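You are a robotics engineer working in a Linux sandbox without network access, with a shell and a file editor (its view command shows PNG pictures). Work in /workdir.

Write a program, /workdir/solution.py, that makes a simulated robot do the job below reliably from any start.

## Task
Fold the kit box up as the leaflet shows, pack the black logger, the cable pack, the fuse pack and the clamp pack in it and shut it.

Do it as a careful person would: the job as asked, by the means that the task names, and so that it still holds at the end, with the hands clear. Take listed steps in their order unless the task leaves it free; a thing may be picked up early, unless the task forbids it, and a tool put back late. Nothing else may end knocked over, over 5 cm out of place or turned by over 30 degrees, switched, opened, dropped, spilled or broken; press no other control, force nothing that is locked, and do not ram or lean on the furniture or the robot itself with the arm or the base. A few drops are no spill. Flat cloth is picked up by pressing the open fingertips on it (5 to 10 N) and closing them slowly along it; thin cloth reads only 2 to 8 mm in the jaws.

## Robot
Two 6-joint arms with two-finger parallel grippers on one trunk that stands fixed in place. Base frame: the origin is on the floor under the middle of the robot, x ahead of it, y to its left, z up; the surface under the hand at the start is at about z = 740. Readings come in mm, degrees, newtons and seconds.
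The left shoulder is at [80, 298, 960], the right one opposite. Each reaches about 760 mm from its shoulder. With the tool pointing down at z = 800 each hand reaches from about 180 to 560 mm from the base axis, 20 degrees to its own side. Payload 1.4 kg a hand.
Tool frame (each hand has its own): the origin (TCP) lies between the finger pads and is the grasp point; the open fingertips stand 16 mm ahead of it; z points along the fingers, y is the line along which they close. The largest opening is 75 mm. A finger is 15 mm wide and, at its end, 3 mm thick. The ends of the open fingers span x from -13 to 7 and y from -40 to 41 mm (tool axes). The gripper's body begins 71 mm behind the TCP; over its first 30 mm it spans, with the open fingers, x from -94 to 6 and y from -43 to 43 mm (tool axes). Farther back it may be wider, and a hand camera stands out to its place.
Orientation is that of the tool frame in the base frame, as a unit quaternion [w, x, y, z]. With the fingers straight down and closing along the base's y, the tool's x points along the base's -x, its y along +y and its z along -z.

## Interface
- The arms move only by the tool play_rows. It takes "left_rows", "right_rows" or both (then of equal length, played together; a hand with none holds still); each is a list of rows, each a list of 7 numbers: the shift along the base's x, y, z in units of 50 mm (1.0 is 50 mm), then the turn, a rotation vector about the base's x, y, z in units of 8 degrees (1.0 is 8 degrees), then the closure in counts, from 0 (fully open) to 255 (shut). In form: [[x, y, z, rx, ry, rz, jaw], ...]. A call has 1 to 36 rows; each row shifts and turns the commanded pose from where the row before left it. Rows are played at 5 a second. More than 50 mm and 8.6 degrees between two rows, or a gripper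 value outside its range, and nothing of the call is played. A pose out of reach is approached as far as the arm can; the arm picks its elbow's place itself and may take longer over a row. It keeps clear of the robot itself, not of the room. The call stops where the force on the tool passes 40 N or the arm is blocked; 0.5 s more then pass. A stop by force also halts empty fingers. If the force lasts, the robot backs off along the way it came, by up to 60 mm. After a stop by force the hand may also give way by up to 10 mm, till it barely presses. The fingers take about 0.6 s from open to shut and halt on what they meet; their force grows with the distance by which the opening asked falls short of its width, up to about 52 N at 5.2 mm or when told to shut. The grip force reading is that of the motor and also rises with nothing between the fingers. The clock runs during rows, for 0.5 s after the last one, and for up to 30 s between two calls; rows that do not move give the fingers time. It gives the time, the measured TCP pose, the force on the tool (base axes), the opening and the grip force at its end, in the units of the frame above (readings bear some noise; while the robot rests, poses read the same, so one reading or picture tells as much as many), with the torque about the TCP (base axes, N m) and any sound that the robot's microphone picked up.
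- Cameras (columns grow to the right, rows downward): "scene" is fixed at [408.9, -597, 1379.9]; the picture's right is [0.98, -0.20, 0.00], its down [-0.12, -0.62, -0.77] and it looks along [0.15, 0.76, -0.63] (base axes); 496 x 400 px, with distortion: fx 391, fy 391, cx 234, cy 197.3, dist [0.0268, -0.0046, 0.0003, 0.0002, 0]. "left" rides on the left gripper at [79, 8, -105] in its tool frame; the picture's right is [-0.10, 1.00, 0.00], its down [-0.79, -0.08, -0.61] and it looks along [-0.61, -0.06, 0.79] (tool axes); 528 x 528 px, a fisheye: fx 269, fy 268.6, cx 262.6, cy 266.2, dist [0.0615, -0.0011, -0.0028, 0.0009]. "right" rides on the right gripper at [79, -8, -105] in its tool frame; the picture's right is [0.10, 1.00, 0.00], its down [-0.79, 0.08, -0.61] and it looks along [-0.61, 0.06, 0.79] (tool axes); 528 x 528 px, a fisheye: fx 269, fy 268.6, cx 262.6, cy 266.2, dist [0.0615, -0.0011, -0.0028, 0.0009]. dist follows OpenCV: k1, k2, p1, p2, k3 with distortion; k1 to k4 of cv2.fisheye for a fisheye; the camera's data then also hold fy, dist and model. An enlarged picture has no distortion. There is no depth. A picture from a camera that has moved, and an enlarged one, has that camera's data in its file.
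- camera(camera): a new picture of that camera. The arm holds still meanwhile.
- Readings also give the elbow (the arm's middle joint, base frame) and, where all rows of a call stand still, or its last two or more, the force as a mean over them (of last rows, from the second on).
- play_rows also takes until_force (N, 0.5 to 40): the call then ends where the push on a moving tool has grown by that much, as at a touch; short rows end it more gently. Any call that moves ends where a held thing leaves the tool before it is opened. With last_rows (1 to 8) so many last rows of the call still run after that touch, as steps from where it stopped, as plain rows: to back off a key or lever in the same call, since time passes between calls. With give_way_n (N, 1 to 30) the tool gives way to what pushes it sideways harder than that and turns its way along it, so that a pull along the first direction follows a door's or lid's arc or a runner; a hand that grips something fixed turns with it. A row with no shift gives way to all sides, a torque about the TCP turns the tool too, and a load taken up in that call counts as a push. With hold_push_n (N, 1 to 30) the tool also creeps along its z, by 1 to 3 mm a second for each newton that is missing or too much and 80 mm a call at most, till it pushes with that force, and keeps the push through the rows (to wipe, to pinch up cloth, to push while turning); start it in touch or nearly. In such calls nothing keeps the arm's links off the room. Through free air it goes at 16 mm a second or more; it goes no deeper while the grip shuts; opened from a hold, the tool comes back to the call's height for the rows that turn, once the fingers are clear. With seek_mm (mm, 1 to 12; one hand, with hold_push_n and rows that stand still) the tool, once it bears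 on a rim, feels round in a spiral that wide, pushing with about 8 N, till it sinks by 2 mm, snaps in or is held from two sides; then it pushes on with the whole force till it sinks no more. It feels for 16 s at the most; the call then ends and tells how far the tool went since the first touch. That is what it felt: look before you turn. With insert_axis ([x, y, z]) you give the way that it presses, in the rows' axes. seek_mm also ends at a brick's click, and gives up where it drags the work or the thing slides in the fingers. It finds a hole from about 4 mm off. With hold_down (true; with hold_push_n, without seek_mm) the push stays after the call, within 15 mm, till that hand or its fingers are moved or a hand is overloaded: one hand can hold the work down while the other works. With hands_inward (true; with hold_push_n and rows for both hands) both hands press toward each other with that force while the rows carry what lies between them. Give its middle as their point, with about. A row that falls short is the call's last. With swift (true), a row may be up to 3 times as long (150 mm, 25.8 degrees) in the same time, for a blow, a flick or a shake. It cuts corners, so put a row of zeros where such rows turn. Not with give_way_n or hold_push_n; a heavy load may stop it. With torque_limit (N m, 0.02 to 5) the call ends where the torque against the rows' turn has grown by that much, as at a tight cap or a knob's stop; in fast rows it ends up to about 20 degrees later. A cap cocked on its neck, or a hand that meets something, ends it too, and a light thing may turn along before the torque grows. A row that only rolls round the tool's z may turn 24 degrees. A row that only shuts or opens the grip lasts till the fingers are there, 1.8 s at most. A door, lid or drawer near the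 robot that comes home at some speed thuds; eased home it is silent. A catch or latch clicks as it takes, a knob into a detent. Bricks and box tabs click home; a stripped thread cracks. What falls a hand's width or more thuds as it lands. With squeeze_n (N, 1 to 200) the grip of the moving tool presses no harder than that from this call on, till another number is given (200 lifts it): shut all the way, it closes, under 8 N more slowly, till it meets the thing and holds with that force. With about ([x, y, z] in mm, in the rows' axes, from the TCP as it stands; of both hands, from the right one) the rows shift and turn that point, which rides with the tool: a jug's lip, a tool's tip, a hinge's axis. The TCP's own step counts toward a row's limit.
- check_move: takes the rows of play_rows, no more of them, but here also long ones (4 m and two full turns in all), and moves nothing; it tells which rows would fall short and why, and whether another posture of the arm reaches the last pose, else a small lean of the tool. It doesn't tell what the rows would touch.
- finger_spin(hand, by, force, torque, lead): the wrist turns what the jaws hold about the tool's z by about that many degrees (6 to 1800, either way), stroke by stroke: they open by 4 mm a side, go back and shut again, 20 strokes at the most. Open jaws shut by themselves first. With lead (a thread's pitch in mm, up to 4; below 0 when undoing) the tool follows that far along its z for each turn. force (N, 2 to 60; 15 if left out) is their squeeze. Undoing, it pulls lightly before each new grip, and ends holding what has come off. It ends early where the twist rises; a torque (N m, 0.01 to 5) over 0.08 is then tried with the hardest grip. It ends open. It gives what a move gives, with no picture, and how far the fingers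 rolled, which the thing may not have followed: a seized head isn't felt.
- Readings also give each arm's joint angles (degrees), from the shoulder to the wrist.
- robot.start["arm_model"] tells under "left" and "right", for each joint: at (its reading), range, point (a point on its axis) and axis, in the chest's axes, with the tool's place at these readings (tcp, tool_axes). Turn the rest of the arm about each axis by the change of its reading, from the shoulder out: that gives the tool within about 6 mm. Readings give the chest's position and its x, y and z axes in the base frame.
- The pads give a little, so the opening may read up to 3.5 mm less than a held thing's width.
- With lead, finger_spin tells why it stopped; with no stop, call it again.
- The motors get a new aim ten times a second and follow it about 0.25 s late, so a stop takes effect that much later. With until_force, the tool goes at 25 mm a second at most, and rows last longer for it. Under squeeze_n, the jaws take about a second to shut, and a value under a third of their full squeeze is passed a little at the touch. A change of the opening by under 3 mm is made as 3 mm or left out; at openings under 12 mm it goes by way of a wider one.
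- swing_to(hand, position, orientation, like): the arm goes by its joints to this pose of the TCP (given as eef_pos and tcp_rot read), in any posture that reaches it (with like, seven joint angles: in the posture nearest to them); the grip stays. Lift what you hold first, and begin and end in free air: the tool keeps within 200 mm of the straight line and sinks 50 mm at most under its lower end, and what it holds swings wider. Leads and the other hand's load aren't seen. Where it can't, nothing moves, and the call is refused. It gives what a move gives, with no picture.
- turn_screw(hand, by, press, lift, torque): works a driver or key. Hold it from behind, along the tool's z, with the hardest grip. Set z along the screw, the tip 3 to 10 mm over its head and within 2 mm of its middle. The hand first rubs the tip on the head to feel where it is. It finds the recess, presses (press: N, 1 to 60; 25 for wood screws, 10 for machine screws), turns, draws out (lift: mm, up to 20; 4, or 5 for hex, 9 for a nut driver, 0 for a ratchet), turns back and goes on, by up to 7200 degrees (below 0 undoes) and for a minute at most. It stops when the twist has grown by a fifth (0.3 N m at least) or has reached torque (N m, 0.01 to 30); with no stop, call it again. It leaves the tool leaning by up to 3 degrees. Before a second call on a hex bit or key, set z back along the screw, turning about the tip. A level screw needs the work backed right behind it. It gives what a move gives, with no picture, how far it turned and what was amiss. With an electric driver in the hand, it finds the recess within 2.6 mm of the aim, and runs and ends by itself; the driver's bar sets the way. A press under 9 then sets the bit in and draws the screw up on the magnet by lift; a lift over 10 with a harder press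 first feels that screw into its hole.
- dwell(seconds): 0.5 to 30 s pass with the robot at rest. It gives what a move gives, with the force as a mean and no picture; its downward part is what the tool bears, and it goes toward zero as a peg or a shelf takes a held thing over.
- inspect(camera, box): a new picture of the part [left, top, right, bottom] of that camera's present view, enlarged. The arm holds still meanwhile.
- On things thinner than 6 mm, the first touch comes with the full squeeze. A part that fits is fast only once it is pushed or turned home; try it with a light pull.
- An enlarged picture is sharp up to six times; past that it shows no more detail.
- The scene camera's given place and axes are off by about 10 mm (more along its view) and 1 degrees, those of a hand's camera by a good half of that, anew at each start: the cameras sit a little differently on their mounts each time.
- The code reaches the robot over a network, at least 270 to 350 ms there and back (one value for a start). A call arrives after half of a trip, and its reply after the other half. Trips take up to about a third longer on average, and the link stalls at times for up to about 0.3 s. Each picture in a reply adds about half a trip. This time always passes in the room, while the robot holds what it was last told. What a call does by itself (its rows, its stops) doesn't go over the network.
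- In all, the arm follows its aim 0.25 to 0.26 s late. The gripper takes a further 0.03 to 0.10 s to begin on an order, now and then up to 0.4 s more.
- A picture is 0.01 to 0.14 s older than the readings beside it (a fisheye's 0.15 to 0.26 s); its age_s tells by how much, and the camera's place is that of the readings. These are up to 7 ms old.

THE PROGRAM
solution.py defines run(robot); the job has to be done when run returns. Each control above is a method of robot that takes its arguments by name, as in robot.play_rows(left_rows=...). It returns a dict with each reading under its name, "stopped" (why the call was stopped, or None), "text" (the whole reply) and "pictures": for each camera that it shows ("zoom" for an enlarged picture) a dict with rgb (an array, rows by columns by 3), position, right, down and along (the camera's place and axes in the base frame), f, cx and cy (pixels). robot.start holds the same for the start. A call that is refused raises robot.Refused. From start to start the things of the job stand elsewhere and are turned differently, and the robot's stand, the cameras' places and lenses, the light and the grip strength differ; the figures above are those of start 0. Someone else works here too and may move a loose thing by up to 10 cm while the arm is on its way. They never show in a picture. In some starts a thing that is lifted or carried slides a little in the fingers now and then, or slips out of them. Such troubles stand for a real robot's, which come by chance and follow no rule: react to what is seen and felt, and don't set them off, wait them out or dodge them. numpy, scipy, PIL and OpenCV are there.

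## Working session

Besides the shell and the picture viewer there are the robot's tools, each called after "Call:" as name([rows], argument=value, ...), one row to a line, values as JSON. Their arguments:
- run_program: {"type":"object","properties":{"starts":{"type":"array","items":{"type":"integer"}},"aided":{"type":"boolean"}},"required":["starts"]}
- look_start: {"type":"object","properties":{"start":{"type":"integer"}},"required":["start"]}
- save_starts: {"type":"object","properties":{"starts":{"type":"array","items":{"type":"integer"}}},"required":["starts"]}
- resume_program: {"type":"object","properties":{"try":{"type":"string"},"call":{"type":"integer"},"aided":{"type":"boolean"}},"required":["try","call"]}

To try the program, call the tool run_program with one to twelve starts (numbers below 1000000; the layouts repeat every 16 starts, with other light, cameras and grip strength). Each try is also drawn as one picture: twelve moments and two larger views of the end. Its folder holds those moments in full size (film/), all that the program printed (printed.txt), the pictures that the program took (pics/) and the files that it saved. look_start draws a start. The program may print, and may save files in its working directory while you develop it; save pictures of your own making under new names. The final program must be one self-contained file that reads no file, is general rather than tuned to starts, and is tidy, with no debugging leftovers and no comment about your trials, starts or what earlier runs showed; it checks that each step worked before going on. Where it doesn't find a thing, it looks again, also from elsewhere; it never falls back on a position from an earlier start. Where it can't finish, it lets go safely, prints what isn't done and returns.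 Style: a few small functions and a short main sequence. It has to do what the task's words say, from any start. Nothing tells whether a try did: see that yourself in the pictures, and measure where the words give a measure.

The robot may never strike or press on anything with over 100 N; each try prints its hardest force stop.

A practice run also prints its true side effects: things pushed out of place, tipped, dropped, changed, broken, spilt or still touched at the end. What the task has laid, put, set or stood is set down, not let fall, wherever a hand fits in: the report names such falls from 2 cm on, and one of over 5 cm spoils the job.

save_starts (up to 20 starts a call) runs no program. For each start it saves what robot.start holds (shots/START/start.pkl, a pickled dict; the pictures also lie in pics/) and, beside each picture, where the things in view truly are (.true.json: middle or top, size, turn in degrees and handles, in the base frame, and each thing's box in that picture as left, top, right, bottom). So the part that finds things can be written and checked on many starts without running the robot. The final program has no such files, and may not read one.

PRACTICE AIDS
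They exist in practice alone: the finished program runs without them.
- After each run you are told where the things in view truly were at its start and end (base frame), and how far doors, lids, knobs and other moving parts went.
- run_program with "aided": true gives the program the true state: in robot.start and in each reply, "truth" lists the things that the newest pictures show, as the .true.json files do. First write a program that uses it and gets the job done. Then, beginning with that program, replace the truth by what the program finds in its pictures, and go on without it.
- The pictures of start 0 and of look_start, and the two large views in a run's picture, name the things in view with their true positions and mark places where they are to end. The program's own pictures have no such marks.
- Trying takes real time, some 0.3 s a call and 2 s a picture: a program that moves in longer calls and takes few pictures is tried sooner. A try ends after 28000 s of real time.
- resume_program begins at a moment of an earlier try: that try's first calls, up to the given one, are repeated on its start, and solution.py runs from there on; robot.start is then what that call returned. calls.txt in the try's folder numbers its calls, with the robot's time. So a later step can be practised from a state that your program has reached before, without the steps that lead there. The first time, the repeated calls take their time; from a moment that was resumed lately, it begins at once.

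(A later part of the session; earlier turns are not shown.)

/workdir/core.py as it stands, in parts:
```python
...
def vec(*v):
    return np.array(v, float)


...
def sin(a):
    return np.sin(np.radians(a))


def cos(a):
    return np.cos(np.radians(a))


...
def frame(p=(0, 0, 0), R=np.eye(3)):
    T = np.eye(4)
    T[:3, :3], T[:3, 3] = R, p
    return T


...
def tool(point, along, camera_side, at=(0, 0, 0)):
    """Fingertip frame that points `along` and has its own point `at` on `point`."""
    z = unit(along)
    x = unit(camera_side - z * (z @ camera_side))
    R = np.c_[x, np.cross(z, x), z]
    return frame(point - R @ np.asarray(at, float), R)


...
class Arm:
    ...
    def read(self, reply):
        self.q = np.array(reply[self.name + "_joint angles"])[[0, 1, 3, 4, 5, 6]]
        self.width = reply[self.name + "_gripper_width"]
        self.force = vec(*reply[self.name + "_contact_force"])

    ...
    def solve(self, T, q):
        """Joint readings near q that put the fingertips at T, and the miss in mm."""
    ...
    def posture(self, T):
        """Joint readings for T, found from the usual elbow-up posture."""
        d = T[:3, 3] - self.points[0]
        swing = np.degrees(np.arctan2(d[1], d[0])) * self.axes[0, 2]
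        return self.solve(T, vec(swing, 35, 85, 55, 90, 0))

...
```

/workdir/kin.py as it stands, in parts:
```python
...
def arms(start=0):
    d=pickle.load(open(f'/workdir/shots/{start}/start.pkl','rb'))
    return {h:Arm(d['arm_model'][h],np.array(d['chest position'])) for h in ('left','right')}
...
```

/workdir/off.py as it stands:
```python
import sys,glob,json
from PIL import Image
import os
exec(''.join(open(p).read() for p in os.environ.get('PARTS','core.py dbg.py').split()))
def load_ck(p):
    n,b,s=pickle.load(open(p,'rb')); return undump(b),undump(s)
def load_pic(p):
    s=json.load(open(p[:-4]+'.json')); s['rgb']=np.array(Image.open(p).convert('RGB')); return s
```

View /workdir/v/a.png

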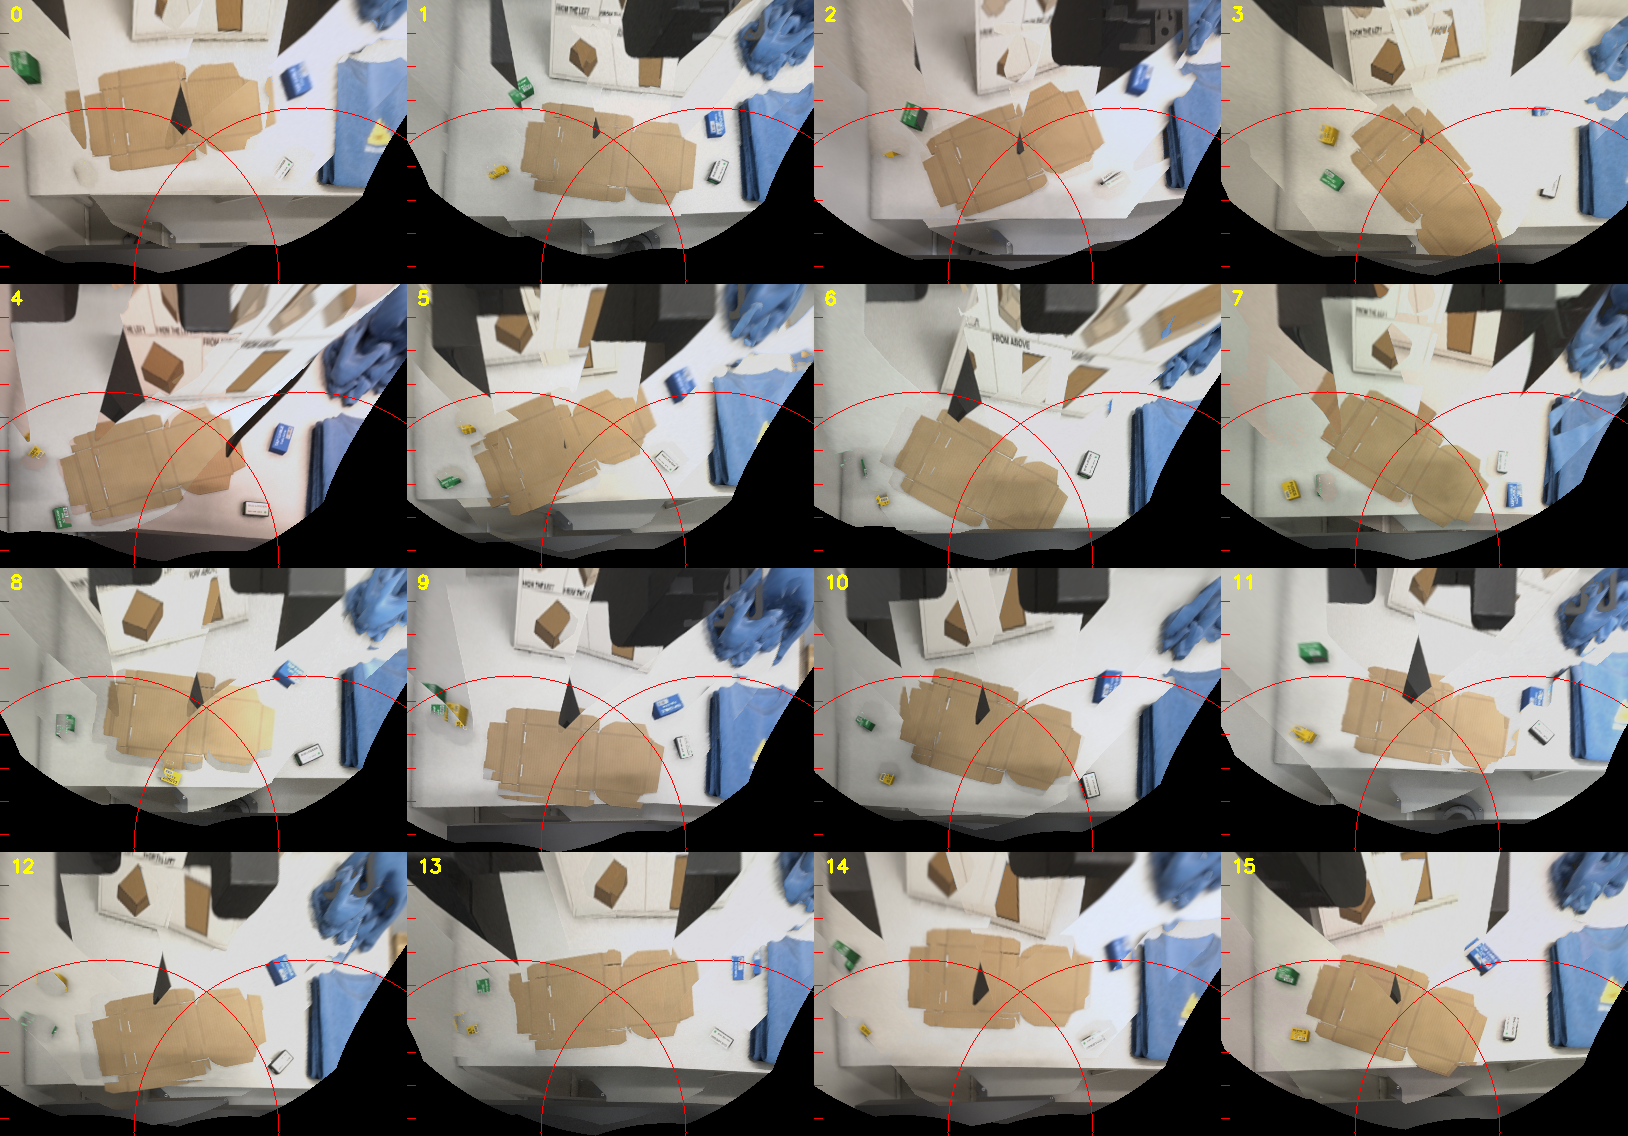

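```bash
cd /workdir; cat > a11.py <<'E'
exec(open('off.py').read())
body,B=load_ck('runs/007_start13/ck_cal.pkl')
for a in body.arms.values(): a.offsets*=0
def pinch_pose(A,out,w,lean,cam,tilt=0):
    z=-Z*cos(lean)-out*sin(lean); side=np.cross(Z,out)*cam
    y=out*cos(lean)-Z*sin(lean)
    z=z*cos(tilt)+side*sin(tilt)
    return tool(A+y*w/2,z,side)
def best(hand,A,out,tilts=(0,)):
    arm=body.arms[hand]; res=[]
    for cam in (1,-1):
      for tilt in tilts:
        q,e=arm.posture(pinch_pose(A,out,62,5,cam,tilt))
        if e>1 or q[2]<25 or arm.solve(frame(Z*50)@pinch_pose(A,out,62,5,cam,tilt),q)[1]>1: continue
        top=0
        for l in range(5,56,5):
            q,e=arm.solve(pinch_pose(A,out,40 if l<30 else 15,-l,cam,tilt),q)
            if e>1 or q[2]<25: break
            top=l
        res.append((top,cam,tilt))
    return max(res) if res else None
for name,h,out,hand in (('far',(88,50),X,'left'),('near',(-88,0),-X,'left'),('near',(-88,0),-X,'right'),('farwing',(84,-245),X,'right'),('nearwing',(-84,-230),-X,'right'),('flap',(0,-295),-Y,'right'),('inner',(0,133),Y,'left')):
    print(name,hand)
    for x in (430,400,370,340):
        print('  ',x,[ (lambda r: '   -   ' if r is None else '%2d %+d%+3d'%r)(best(hand,vec(x+h[0],y+h[1],743),out)) for y in (240,200,160,120,80,40)])
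E
python3 a11.py
```

```text
far left
   430 ['55 +1 +0', '55 +1 +0', '55 +1 +0', '55 -1 +0', '55 -1 +0', '   -   ']
   400 ['55 +1 +0', '55 +1 +0', '55 +1 +0', '55 +1 +0', '55 +1 +0', '55 -1 +0']
   370 ['55 +1 +0', '55 +1 +0', '55 +1 +0', '55 +1 +0', '55 +1 +0', '55 +1 +0']
   340 ['55 +1 +0', '55 +1 +0', '55 +1 +0', '55 +1 +0', '55 +1 +0', '55 +1 +0']
near left
   430 ['45 +1 +0', '45 +1 +0', '40 +1 +0', '35 -1 +0', '35 -1 +0', '30 -1 +0']
   400 ['50 +1 +0', '50 +1 +0', '45 +1 +0', '40 -1 +0', '40 -1 +0', '35 -1 +0']
   370 ['55 +1 +0', '55 +1 +0', '50 -1 +0', '45 -1 +0', '45 -1 +0', '40 -1 +0']
   340 ['55 +1 +0', '55 +1 +0', '55 -1 +0', '50 -1 +0', '50 -1 +0', '45 -1 +0']
near right
   430 ['   -   ', '   -   ', '   -   ', ' 0 +1 +0', '10 +1 +0', '20 +1 +0']
   400 ['   -   ', '   -   ', '   -   ', ' 5 +1 +0', '20 +1 +0', '25 +1 +0']
   370 ['   -   ', '   -   ', ' 0 +1 +0', '10 +1 +0', '25 +1 +0', '30 +1 +0']
   340 ['   -   ', '   -   ', ' 0 +1 +0', '20 +1 +0', '30 +1 +0', '35 +1 +0']
farwing right
   430 ['   -   ', '   -   ', '   -   ', '55 +1 +0', '55 +1 +0', '55 +1 +0']
   400 ['   -   ', ' 0 +1 +0', '55 +1 +0', '55 +1 +0', '55 +1 +0', '55 +1 +0']
   370 ['   -   ', ' 0 +1 +0', '55 +1 +0', '55 +1 +0', '55 +1 +0', '55 +1 +0']
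   340 ['   -   ', '55 -1 +0', '55 -1 +0', '55 +1 +0', '55 +1 +0', '55 +1 +0']
nearwing right
   430 ['25 +1 +0', '30 +1 +0', '30 +1 +0', '35 +1 +0', '40 +1 +0', '40 +1 +0']
   400 ['30 +1 +0', '35 +1 +0', '35 +1 +0', '40 +1 +0', '45 +1 +0', '45 +1 +0']
   370 ['35 +1 +0', '40 +1 +0', '40 +1 +0', '45 +1 +0', '50 +1 +0', '55 -1 +0']
   340 ['40 +1 +0', '45 +1 +0', '45 +1 +0', '50 +1 +0', '55 +1 +0', '55 +1 +0']
flap right
   430 ['20 -1 +0', '30 -1 +0', '35 -1 +0', '45 -1 +0', '50 -1 +0', '55 -1 +0']
   400 ['25 -1 +0', '35 -1 +0', '40 -1 +0', '50 -1 +0', '55 -1 +0', '55 -1 +0']
   370 ['30 -1 +0', '40 -1 +0', '45 -1 +0', '50 -1 +0', '55 -1 +0', '55 -1 +0']
   340 ['35 -1 +0', '40 -1 +0', '50 -1 +0', '55 -1 +0', '55 -1 +0', '55 -1 +0']
inner left
   430 ['55 +1 +0', '55 +1 +0', '55 +1 +0', '55 +1 +0', '50 +1 +0', '45 +1 +0']
   400 ['55 +1 +0', '55 +1 +0', '55 +1 +0', '55 +1 +0', '55 +1 +0', '50 +1 +0']
   370 ['55 +1 +0', '55 +1 +0', '55 +1 +0', '55 +1 +0', '55 +1 +0', '50 +1 +0']
   340 ['55 +1 +0', '55 +1 +0', '55 +1 +0', '55 +1 +0', '55 +1 +0', '55 +1 +0']
```

```bash
cd /workdir && ls -la && cat core.py
```

```text
total 1252
drwxr-xr-x  7 agent agent    4096 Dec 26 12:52 .
drwxr-xr-x 22 root  root     4096 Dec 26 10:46 ..
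-rw-r--r--  1 agent agent    1503 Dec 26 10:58 a1.py
-rw-r--r--  1 agent agent     915 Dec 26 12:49 a10.py
-rw-r--r--  1 agent agent    1270 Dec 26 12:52 a11.py
-rw-r--r--  1 agent agent    1046 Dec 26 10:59 a2.py
-rw-r--r--  1 agent agent    1068 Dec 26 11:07 a3.py
-rw-r--r--  1 agent agent    2373 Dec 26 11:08 a4.py
-rw-r--r--  1 agent agent     976 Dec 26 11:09 a5.py
-rw-r--r--  1 agent agent    1398 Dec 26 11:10 a6.py
-rw-r--r--  1 agent agent    1287 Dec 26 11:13 a7.py
-rw-r--r--  1 agent agent     390 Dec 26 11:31 a8.py
-rw-r--r--  1 agent agent     388 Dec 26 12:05 a9.py
-rw-r--r--  1 agent agent 1083400 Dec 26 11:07 cal.pkl
-rw-r--r--  1 agent agent   19459 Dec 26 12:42 core.py
-rw-r--r--  1 agent agent    3348 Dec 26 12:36 dbg.py
-rw-r--r--  1 agent agent     771 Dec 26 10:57 e1.py
-rw-r--r--  1 agent agent    1195 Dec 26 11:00 e2.py
-rw-r--r--  1 agent agent    1250 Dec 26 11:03 e3.py
-rw-r--r--  1 agent agent     898 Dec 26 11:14 e4.py
-rw-r--r--  1 agent agent    1501 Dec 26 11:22 e5.py
-rw-r--r--  1 agent agent    1526 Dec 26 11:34 e6.py
-rw-r--r--  1 agent agent    1454 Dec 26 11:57 e7.py
-rw-r--r--  1 agent agent    1312 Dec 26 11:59 e8.py
-rw-r--r--  1 agent agent    1505 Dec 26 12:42 e9.py
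-rw-r--r--  1 agent agent    1989 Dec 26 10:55 kin.py
-rw-r--r--  1 agent agent    4733 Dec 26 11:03 lib0.py
-rw-r--r--  1 agent agent     675 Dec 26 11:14 mk.py
-rw-r--r--  1 agent agent     579 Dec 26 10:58 mont.py
-rw-r--r--  1 agent agent     335 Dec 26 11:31 off.py
drwxr-xr-x  2 agent agent    4096 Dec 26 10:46 pics
drwxr-xr-x 24 agent agent    4096 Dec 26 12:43 runs
drwxr-xr-x 18 agent agent    4096 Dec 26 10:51 shots
-rw-r--r--  1 agent agent   26927 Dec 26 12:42 solution.py
drwxr-xr-x  3 agent agent    4096 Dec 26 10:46 start0
drwxr-xr-x  2 agent agent    4096 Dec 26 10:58 v
-rw-r--r--  1 agent agent    3192 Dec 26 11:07 vis0.py
import cv2
import numpy as np
from scipy.ndimage import map_coordinates

TABLE = 740.0
HANDS = ("left", "right")
X, Y, Z = np.eye(3)
DOWN = np.diag([-1.0, 1.0, -1.0])
TIP = 16.0
OPEN = 75.0


class Trouble(Exception):
    """A step could not be done."""


# ---------------------------------------------------------------- geometry

def vec(*v):
    return np.array(v, float)


def unit(v):
    return np.asarray(v, float) / np.linalg.norm(v)


def sin(a):
    return np.sin(np.radians(a))


def cos(a):
    return np.cos(np.radians(a))


def rot(v):
    """Rotation matrix of a rotation vector in degrees."""
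    return cv2.Rodrigues(np.radians(np.asarray(v, float)))[0]


def rotvec(R):
    return np.degrees(cv2.Rodrigues(np.ascontiguousarray(R))[0].ravel())


def frame(p=(0, 0, 0), R=np.eye(3)):
    T = np.eye(4)
    T[:3, :3], T[:3, 3] = R, p
    return T


def inverse(T):
    return frame(-T[:3, :3].T @ T[:3, 3], T[:3, :3].T)


def apply(T, P):
    return np.asarray(P, float) @ T[:3, :3].T + T[:3, 3]


def turn_about(point, v):
    R = rot(v)
    return frame(point - R @ point, R)


def nudge(x):
    return frame(x[:3], rot(x[3:6]))


def gap(A, B):
    """Shift and turn that take frame A to frame B."""
    return np.r_[B[:3, 3] - A[:3, 3], rotvec(B[:3, :3] @ A[:3, :3].T)]


def blend(A, B, t):
    d = gap(A, B) * t
    return frame(A[:3, 3] + d[:3], rot(d[3:]) @ A[:3, :3])


def tool(point, along, camera_side, at=(0, 0, 0)):
    """Fingertip frame that points `along` and has its own point `at` on `point`."""
    z = unit(along)
    x = unit(camera_side - z * (z @ camera_side))
    R = np.c_[x, np.cross(z, x), z]
    return frame(point - R @ np.asarray(at, float), R)


def minimise(misses, x):
    """Least squares that gives little weight to misses of more than a few units."""
    for scale in (100, 10, 3):
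        r = misses(x)
        J = np.stack([misses(x + 0.02 * e) - r for e in np.eye(len(x))], 1) / 0.02
        step = np.zeros(len(x))
        for _ in range(5):
            w = 1 / (1 + ((r + J @ step) / scale) ** 2)
            step = -np.linalg.solve(J.T @ (J * w[:, None]), J.T @ (w * r))
        x = x + step
    return x


# ---------------------------------------------------------------- arms

class Arm:
    """Kinematics of one arm. All its frames have their origin between the fingertips."""

    SLIP = vec(0.3, 1.55, 1.0, 1.05, 1.1, 0.95)
    STIFF = np.radians(vec(88, 88, 88, 16, 16, 16))
    PLAY = 0.11

    def __init__(self, name, start):
        model, chest = start["arm_model"][name], vec(*start["chest position"])
        used = [0, 1, 3, 4, 5, 6]
        self.name = name
        self.home = np.array(model["at"])[used]
        self.limits = np.array(model["range"])[used] + [2.5, -2.5]
        self.points = np.array(model["point"])[used] + chest
        self.axes = np.array([unit(model["axis"][j]) for j in used])
        axes = np.array(model["tool_axes"])
        self.rest = tool(chest + model["tcp"], axes[2], axes[0], (0, 0, -TIP))
        self.offsets = np.zeros(6)
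        self.slip = self.SLIP.copy()
        self.bias = np.zeros(6)
        self.push = np.zeros(3)
        self.read(start)
        self.aim = self.q.copy()
        self.jaw = self.width
        self.mount = inverse(self.forward(self.q)) @ camera_frame(start["pictures"][name])

    def read(self, reply):
        self.q = np.array(reply[self.name + "_joint angles"])[[0, 1, 3, 4, 5, 6]]
        self.width = reply[self.name + "_gripper_width"]
        self.force = vec(*reply[self.name + "_contact_force"])

    def chain(self, q):
        T, points, axes = np.eye(4), [], []
        for point, axis, angle in zip(self.points, self.axes, q - self.home):
            points.append(apply(T, point))
            axes.append(T[:3, :3] @ axis)
            T = T @ turn_about(point, axis * angle)
        return T @ self.rest, np.array(points), np.array(axes)

    def forward(self, q):
        return self.chain(q)[0]

    def jacobian(self, q):
        T, points, axes = self.chain(q)
        return T, np.vstack([np.radians(np.cross(axes, T[:3, 3] - points)).T, axes.T])

    def link_angles(self):
        """Joint angles of the links: the readings less the play in the gears."""
        return self.q - self.PLAY * np.clip((self.aim - self.q) / self.SLIP, -1, 1)

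    def pose(self):
        return self.forward(self.link_angles() + self.offsets)

    def solve(self, T, q):
        """Joint readings near q that put the fingertips at T, and the miss in mm."""
        weight = vec(1, 1, 1, 2, 2, 2)
        for _ in range(40):
            now, J = self.jacobian(q + self.offsets)
            miss, J = gap(now, T) * weight, J * weight[:, None]
            stuck = np.zeros(6, bool)
            for _ in range(2):
                K = J * ~stuck
                step = np.linalg.solve(K.T @ K + 0.02 * np.eye(6), K.T @ miss)
                stuck = ((q <= self.limits[:, 0]) & (step < 0)) | ((q >= self.limits[:, 1]) & (step > 0))
                if not stuck.any():
                    break
            q = np.clip(q + step * min(1, 15 / max(abs(step).max(), 1e-9)), *self.limits.T)
            if abs(step).max() < 0.02:
                break
        return q, np.linalg.norm(gap(self.forward(q + self.offsets), T) * weight)

    def posture(self, T):
        """Joint readings for T, found from the usual elbow-up posture."""
        d = T[:3, 3] - self.points[0]
        swing = np.degrees(np.arctan2(d[1], d[0])) * self.axes[0, 2]
        return self.solve(T, vec(swing, 35, 85, 55, 90, 0))

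    def path(self, stops, step, turn):
        """Joint readings, jaw opening and push for each row along the stops."""
        q, T, jaw, push = self.q, self.forward(self.q + self.offsets), self.jaw, self.push
        rows = []
        for stop in stops:
            d = gap(T, stop.pose)
            n = max(1, int(np.ceil(max(np.linalg.norm(d[:3]) / step, np.linalg.norm(d[3:]) / turn))))
            q0, q1 = q, self.posture(stop.pose)[0] if stop.free else None
            jaw0, jaw = jaw, jaw if stop.jaw is None else stop.jaw
            if stop.free:
                n = max(n, int(abs(q1 - q0).max() / 7) + 1)
            for t in np.arange(1, n + 1) / n:
                q = q0 + t * (q1 - q0) if stop.free else self.solve(blend(T, stop.pose, t), q)[0]
                rows.append((q, jaw0 + t * (jaw - jaw0), push + t * (stop.push - push)))
            T, push = stop.pose, stop.push
        self.push = push
        return rows

    def aims(self, path):
        """Joint commands that lead the wanted angles by the joints' friction and load."""
        at, way, out = self.q.copy(), np.clip((self.aim - self.q - self.bias) / self.slip, -1, 1), []
        for q, jaw, push in path:
            moving = abs(q - at) > 0.1
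            way = np.where(moving, np.sign(q - at), way * 0.7)
            at = np.where(moving, q, at)
            torque = np.degrees(self.jacobian(q)[1][:3].T @ push) / 1000
            lead = np.where(moving, way, np.where(abs(torque) > 0.02, np.tanh(torque / self.STIFF), way))
            out.append((q + self.bias + lead * self.slip + torque / self.STIFF, jaw))
        self.way = np.where(moving, way, 0)
        return out

    def learn(self):
        """Adapt the friction figures to where the joints came to rest in free air."""
        miss = np.clip(self.aim - self.q - self.bias - self.way * self.slip, -0.6, 0.6) * abs(self.way)
        self.bias = self.bias + 0.2 * miss
        self.slip = np.maximum(self.slip + 0.2 * miss * self.way, 0.3 * self.SLIP)

    def rows(self, aims):
        """Rows for play_rows, split where one would be too long."""
        tcp, out = frame((0, 0, -TIP)), []
        for q, jaw in aims:
            d = gap(self.forward(self.aim) @ tcp, self.forward(q) @ tcp)
            n = int(max(np.linalg.norm(d[:3]) / 49, np.linalg.norm(d[3:]) / 8.4)) + 1
            counts = float(np.clip(255 * (1 - jaw / OPEN), 0, 255))
            out.append([[*map(float, d / n / [50, 50, 50, 8, 8, 8]), counts]] * n)
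            self.aim, self.jaw = q, jaw
        return out


class Stop:
    """A place on a hand's way: its frame, jaw opening and the force that it exerts there."""

    def __init__(self, pose, jaw=None, push=(0, 0, 0), free=False):
        self.pose, self.jaw, self.push, self.free = pose, jaw, np.asarray(push, float), free


class Body:
    """Both arms and the calls that move them."""

    def __init__(self, robot):
        self.robot = robot
        self.arms = {h: Arm(h, robot.start) for h in HANDS}
        self.reply = robot.start

    def play(self, aims, **options):
        count = max(len(a) for a in aims.values())
        groups = {h: self.arms[h].rows(a + a[-1:] * (count - len(a))) for h, a in aims.items()}
        rows = {h: [] for h in aims}
        for i in range(count):
            n = max(len(g[i]) for g in groups.values())
            for h, g in groups.items():
                rows[h] += [[v * len(g[i]) / n for v in g[i][0][:6]] + g[i][0][6:]] * n
        total = len(next(iter(rows.values())))
        for i in range(0, total, 36):
            self.reply = self.robot.play_rows(**{h + "_rows": r[i:i + 36] for h, r in rows.items()}, **options)
            for arm in self.arms.values():
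                arm.read(self.reply)
            if self.reply["stopped"]:
                for arm in self.arms.values():
                    arm.aim, arm.push = arm.q.copy(), np.zeros(3)
                return False
        return True

    def move(self, ways, step=30, turn=6, rest=1, **options):
        """Take each named hand along its stops. False where the robot stopped early."""
        aims = {h: self.arms[h].aims(self.arms[h].path(stops, step, turn)) for h, stops in ways.items()}
        return self.play({h: a + a[-1:] * rest for h, a in aims.items()}, **options)

    def settle(self, hand, pose, within=1.2, tries=3):
        """Correct a hand in free air until it is at the pose."""
        for _ in range(tries):
            self.arms[hand].learn()
            if np.linalg.norm(gap(self.arms[hand].pose(), pose)[:3]) < within:
                break
            self.move({hand: [Stop(pose)]})

    def picture(self, hand):
        arm = self.arms[hand]
        shot = dict(self.robot.camera(camera=hand)["pictures"][hand])
        shot.update(hand=hand, q=arm.link_angles(), width=arm.width)
        return shot

    def eye(self, shot):
        """Where the hand camera stood for this picture."""
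        arm = self.arms[shot["hand"]]
        return arm.forward(shot["q"] + arm.offsets) @ arm.mount


# ---------------------------------------------------------------- pictures

def camera_frame(shot):
    return tool(vec(*shot["position"]), vec(*shot["along"]), vec(*shot["right"]))


def project(shot, P):
    """Pixels of points that are given in the camera's own frame."""
    r = np.hypot(P[..., 0], P[..., 1]) + 1e-9
    t = np.arctan2(r, P[..., 2])
    s = t * np.polyval(np.r_[np.array(shot["dist"])[::-1], 1], t * t) / r
    return np.stack([shot["cx"] + shot["f"] * P[..., 0] * s, shot["cy"] + shot["fy"] * P[..., 1] * s], -1)


def sample(image, xy):
    return map_coordinates(image, [xy[..., 1], xy[..., 0]], order=1)


def balanced(shot):
    """The picture scaled so that the table reads white."""
    rgb = shot["rgb"].astype("f4")
    level = rgb.sum(2)
    bright = rgb[level >= np.percentile(level, 80)]
    tint = (bright[:, 0] - bright[:, 2]) / bright.sum(1)
    return rgb / np.median(bright[tint <= np.percentile(tint, 30)], 0)


HALF_OUTLINE = [
    (32, 189.9), (35, 193.2), (65, 193.2), (68, 189.9), (86.1, 189.9), (89.2, 137.2), (93.1, 137.2), (95, 143.9),
    (128.8, 143.9), (139, 123.7), (139, 84.3), (140.8, 84.3), (140.8, -84.3), (139.1, -84.3), (139.1, -120.6),
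    (129.3, -140), (95.3, -140), (88.3, -142.3), (96, -144), (104, -149.7), (114.4, -162), (128.6, -186.9),
    (128.6, -277.5), (88.5, -293.3), (88.3, -300.7), (82.6, -301), (70.7, -341.2)]
OUTLINE = np.array(HALF_OUTLINE + [(-x, y) for x, y in HALF_OUTLINE[::-1]])


def outline_points():
    points, normals = [], []
    for a, b in zip(OUTLINE, np.roll(OUTLINE, -1, 0)):
        n = int(np.linalg.norm(b - a) / 6)
        for t in (np.arange(n) + 0.5) / n if n > 1 else []:
            points.append([*(a + t * (b - a)), 3])
            normals.append(np.cross(Z, unit([*(b - a), 0])))
    return np.array(points), np.array(normals)


def fit_outline(shot, eye, reaches=(30, 18, 10, 5, 3)):
    """Refine the camera's frame over the flat blank. Gives it, and how surely it is known."""
    rgb = balanced(shot)
    brown, light = cv2.GaussianBlur(rgb[..., 0] - rgb[..., 2], (0, 0), 0.7), rgb.mean(2)
    points, normals = outline_points()
    for reach in np.repeat(reaches, 2):
        back = inverse(eye)
        P = apply(back, points)
        xy = project(shot, P)
        along = project(shot, apply(back, points + np.cross(normals, Z))) - xy
        out = along[:, ::-1] * [1, -1] / np.linalg.norm(along, axis=1)[:, None]
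        out *= np.sign(((project(shot, apply(back, points + normals)) - xy) * out).sum(1))[:, None]
        s = np.arange(-reach - 4, reach + 4.1, 0.5)
        line = xy[:, None] + s[:, None] * out[:, None]
        profile = sample(brown, line)
        drop = (profile[:, 6:-10] - profile[:, 10:-6]) * (sample(light, line)[:, 16:] > 0.45)
        i, k = np.arange(len(xy)), drop[:, 1:-1].argmax(1) + 1
        a, b, c = drop[i, k - 1], drop[i, k], drop[i, k + 1]
        found = s[8:-8][k] + 0.25 * np.clip((a - c) / (a - 2 * b + c - 1e-9), -1, 1)
        seen = (b > 0.08) & (np.hypot(*(xy - [shot["cx"], shot["cy"]]).T) < 285)
        J = np.stack([((project(shot, apply(nudge(-0.01 * e), P)) - xy) * out).sum(1) for e in np.eye(6)], 1) * 100
        x = np.zeros(6)
        for _ in range(6):
            w = seen / (1 + ((found - J @ x) * 6 / reach) ** 2) ** 2
            x = np.linalg.solve(J.T @ (J * w[:, None]) + np.diag([0.02] * 3 + [0.2] * 3), J.T @ (w * found))
        eye = eye @ nudge(x)
    good = seen & (abs(found - J @ x) < 1)
    return eye, int(good.sum()), np.linalg.inv(J[good].T @ J[good] / 0.4 ** 2 + 1e-4 * np.eye(6))


def top_view(shot, eye, xs, ys, height=0):
    """The picture laid out on a level plane (rows along x, columns along y), and where it is valid."""
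    P = np.stack([*np.meshgrid(xs, ys, indexing="ij"), np.full((len(xs), len(ys)), TABLE + height)], -1)
    xy = project(shot, apply(inverse(eye), P)).astype("f4")
    inside = (np.hypot(*np.moveaxis(xy - [shot["cx"], shot["cy"]], -1, 0)) < 290) & (xy.min(2) > 1) & (xy.max(2) < 526)
    return cv2.remap(balanced(shot), xy[..., 0], xy[..., 1], cv2.INTER_LINEAR), inside


def find_blank(body, shots):
    """Rough frame of the flat blank, from its brown shape on the table."""
    cell = 5
    xs, ys = np.arange(0, 900, cell), np.arange(-600, 700, cell)
    votes = np.zeros((len(xs), len(ys)), "f4")
    for shot in shots:
        rgb, inside = top_view(shot, body.eye(shot), xs, ys)
        brown = (rgb[..., 0] - rgb[..., 2]) / (rgb.sum(2) + 1e-6) > 0.08
        votes += np.where(brown, 1, -1) * (inside & (rgb.mean(2) > 0.35))
    best = (-np.inf,)
    for yaw in range(-180, 180, 3):
        shape = np.zeros((151, 151), "f4")
        corners = OUTLINE @ rot(Z * yaw)[:2, :2].T / cell + 75
        cv2.fillPoly(shape, [np.round(corners[:, ::-1]).astype("i4")], 1)
        score = cv2.filter2D(votes, -1, shape, borderType=cv2.BORDER_CONSTANT)
        i, j = np.unravel_index(score.argmax(), score.shape)
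        best = max(best, (score[i, j], xs[i], ys[j], yaw))
    return frame((best[1], best[2], TABLE), rot(Z * best[3])), best[0]


def fingertips(shots, mount):
    """Pixels of the two open fingertips, which stay dark in all of these pictures."""
    gray = np.max([balanced(s).mean(2) for s in shots], 0)
    found = []
    for x0, y0 in project(shots[0], apply(inverse(mount), FINGERTIPS)).astype(int) - 35:
        part = gray[y0:y0 + 85, x0:x0 + 70]
        level = (np.percentile(part[-12:], 10) + np.median(part[:30])) / 2
        dark = cv2.resize(part, None, fx=4, fy=4, interpolation=cv2.INTER_CUBIC) < level
        labels = cv2.connectedComponents(dark.astype("u1"))[1]
        rows, columns = np.nonzero(labels == np.bincount(labels[-1][labels[-1] > 0]).argmax())
        found.append([x0 + (columns[rows < rows.min() + 8].mean() + 0.5) / 4 - 0.5, y0 + rows.min() / 4 - 0.5])
    return np.array(found)


FINGERTIPS = np.array([[6.5, -39, 0], [6.5, 39, 0]])


def calibrate(body, shots, blank):
    """Fit joint offsets, camera mounts and the blank's place to pictures of the blank."""
    arms = [body.arms[h] for h in HANDS]
    tips = [fingertips([s for s in shots if s["hand"] == a.name], a.mount) for a in arms]
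    lens = [next(s for s in shots if s["hand"] == a.name) for a in arms]
    views = [s for s in shots if s["count"] > 60]
    floor = np.diag([1.0] * 3 + [0.2 ** 2] * 3)
    whiten = [np.linalg.cholesky(np.linalg.inv(s["spread"] + floor)).T for s in views]
    prior = np.r_[np.tile([1, 2, 2, 3, 3, 3, 6, 6, 6, 0.6, 0.6, 0.6], 2), 1e3, 1e3, 1, 1e3]

    def place(x):
        return blank @ nudge(np.r_[x[24:27], 0, 0, x[27]])

    def misses(x):
        mounts = [a.mount @ nudge(x[12 * i + 6:]) for i, a in enumerate(arms)]
        out = [x / prior]
        for i in (0, 1):
            out.append((project(lens[i], apply(inverse(mounts[i]), FINGERTIPS)) - tips[i]).ravel() / 0.4)
        for shot, W in zip(views, whiten):
            i = HANDS.index(shot["hand"])
            eye = arms[i].forward(shot["q"] + x[12 * i:12 * i + 6]) @ mounts[i]
            out.append(W @ gap(np.eye(4), inverse(place(x) @ shot["seen"]) @ eye))
        return np.concatenate(out)

    x = minimise(misses, np.zeros(28))
    left_over = misses(x)
    for i, arm in enumerate(arms):
        arm.offsets, arm.mount = x[12 * i:12 * i + 6], arm.mount @ nudge(x[12 * i + 6:])
    return place(x), left_over


def side_of(hand):
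    return 1 if hand == "left" else -1


def parked(hand):
    return tool(vec(290, 270 * side_of(hand), 950), -Z, -X)


def survey(body):
    """Look at the flat blank from several sides and calibrate both arms on it."""
    shots = [dict(body.robot.start["pictures"][h], hand=h, q=body.arms[h].q) for h in HANDS]
    blank = find_blank(body, shots)[0]
    views = [(330, 130, 130, 0, 0, 75), (400, 20, 110, 25, 15, 20), (480, 100, 130, 30, -20, -50),
             (460, 200, 100, 5, 20, 40), (330, 210, 150, -10, -20, -70), (360, 60, 90, 15, -25, -20)]
    body.move({h: [Stop(parked(h), OPEN)] for h in HANDS})
    for hand in HANDS:
        s = side_of(hand)
        for x, y, height, forward, sideways, roll in views:
            place = vec(x, y * s, TABLE + height)
            d = place - body.arms[hand].points[0]
            R = rot(Z * np.degrees(np.arctan2(d[1], d[0]))) @ rot((sideways * s, -forward, 0)) @ rot(Z * roll * s) @ DOWN
            body.move({hand: [Stop(frame(place, R), free=True)]}, step=45, turn=8, rest=2)
            body.arms[hand].learn()
            shots.append(body.picture(hand))
        body.move({hand: [Stop(parked(hand), free=True)]}, step=45, turn=8)
    for shot in shots:
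        shot["seen"], shot["count"], shot["spread"] = fit_outline(shot, inverse(blank) @ body.eye(shot))
    blank, left_over = calibrate(body, shots, blank)
    print([s["count"] for s in shots], left_over[28:36], left_over[36:].reshape(-1, 6).std(0), [a.offsets for a in body.arms.values()])
    return blank
```

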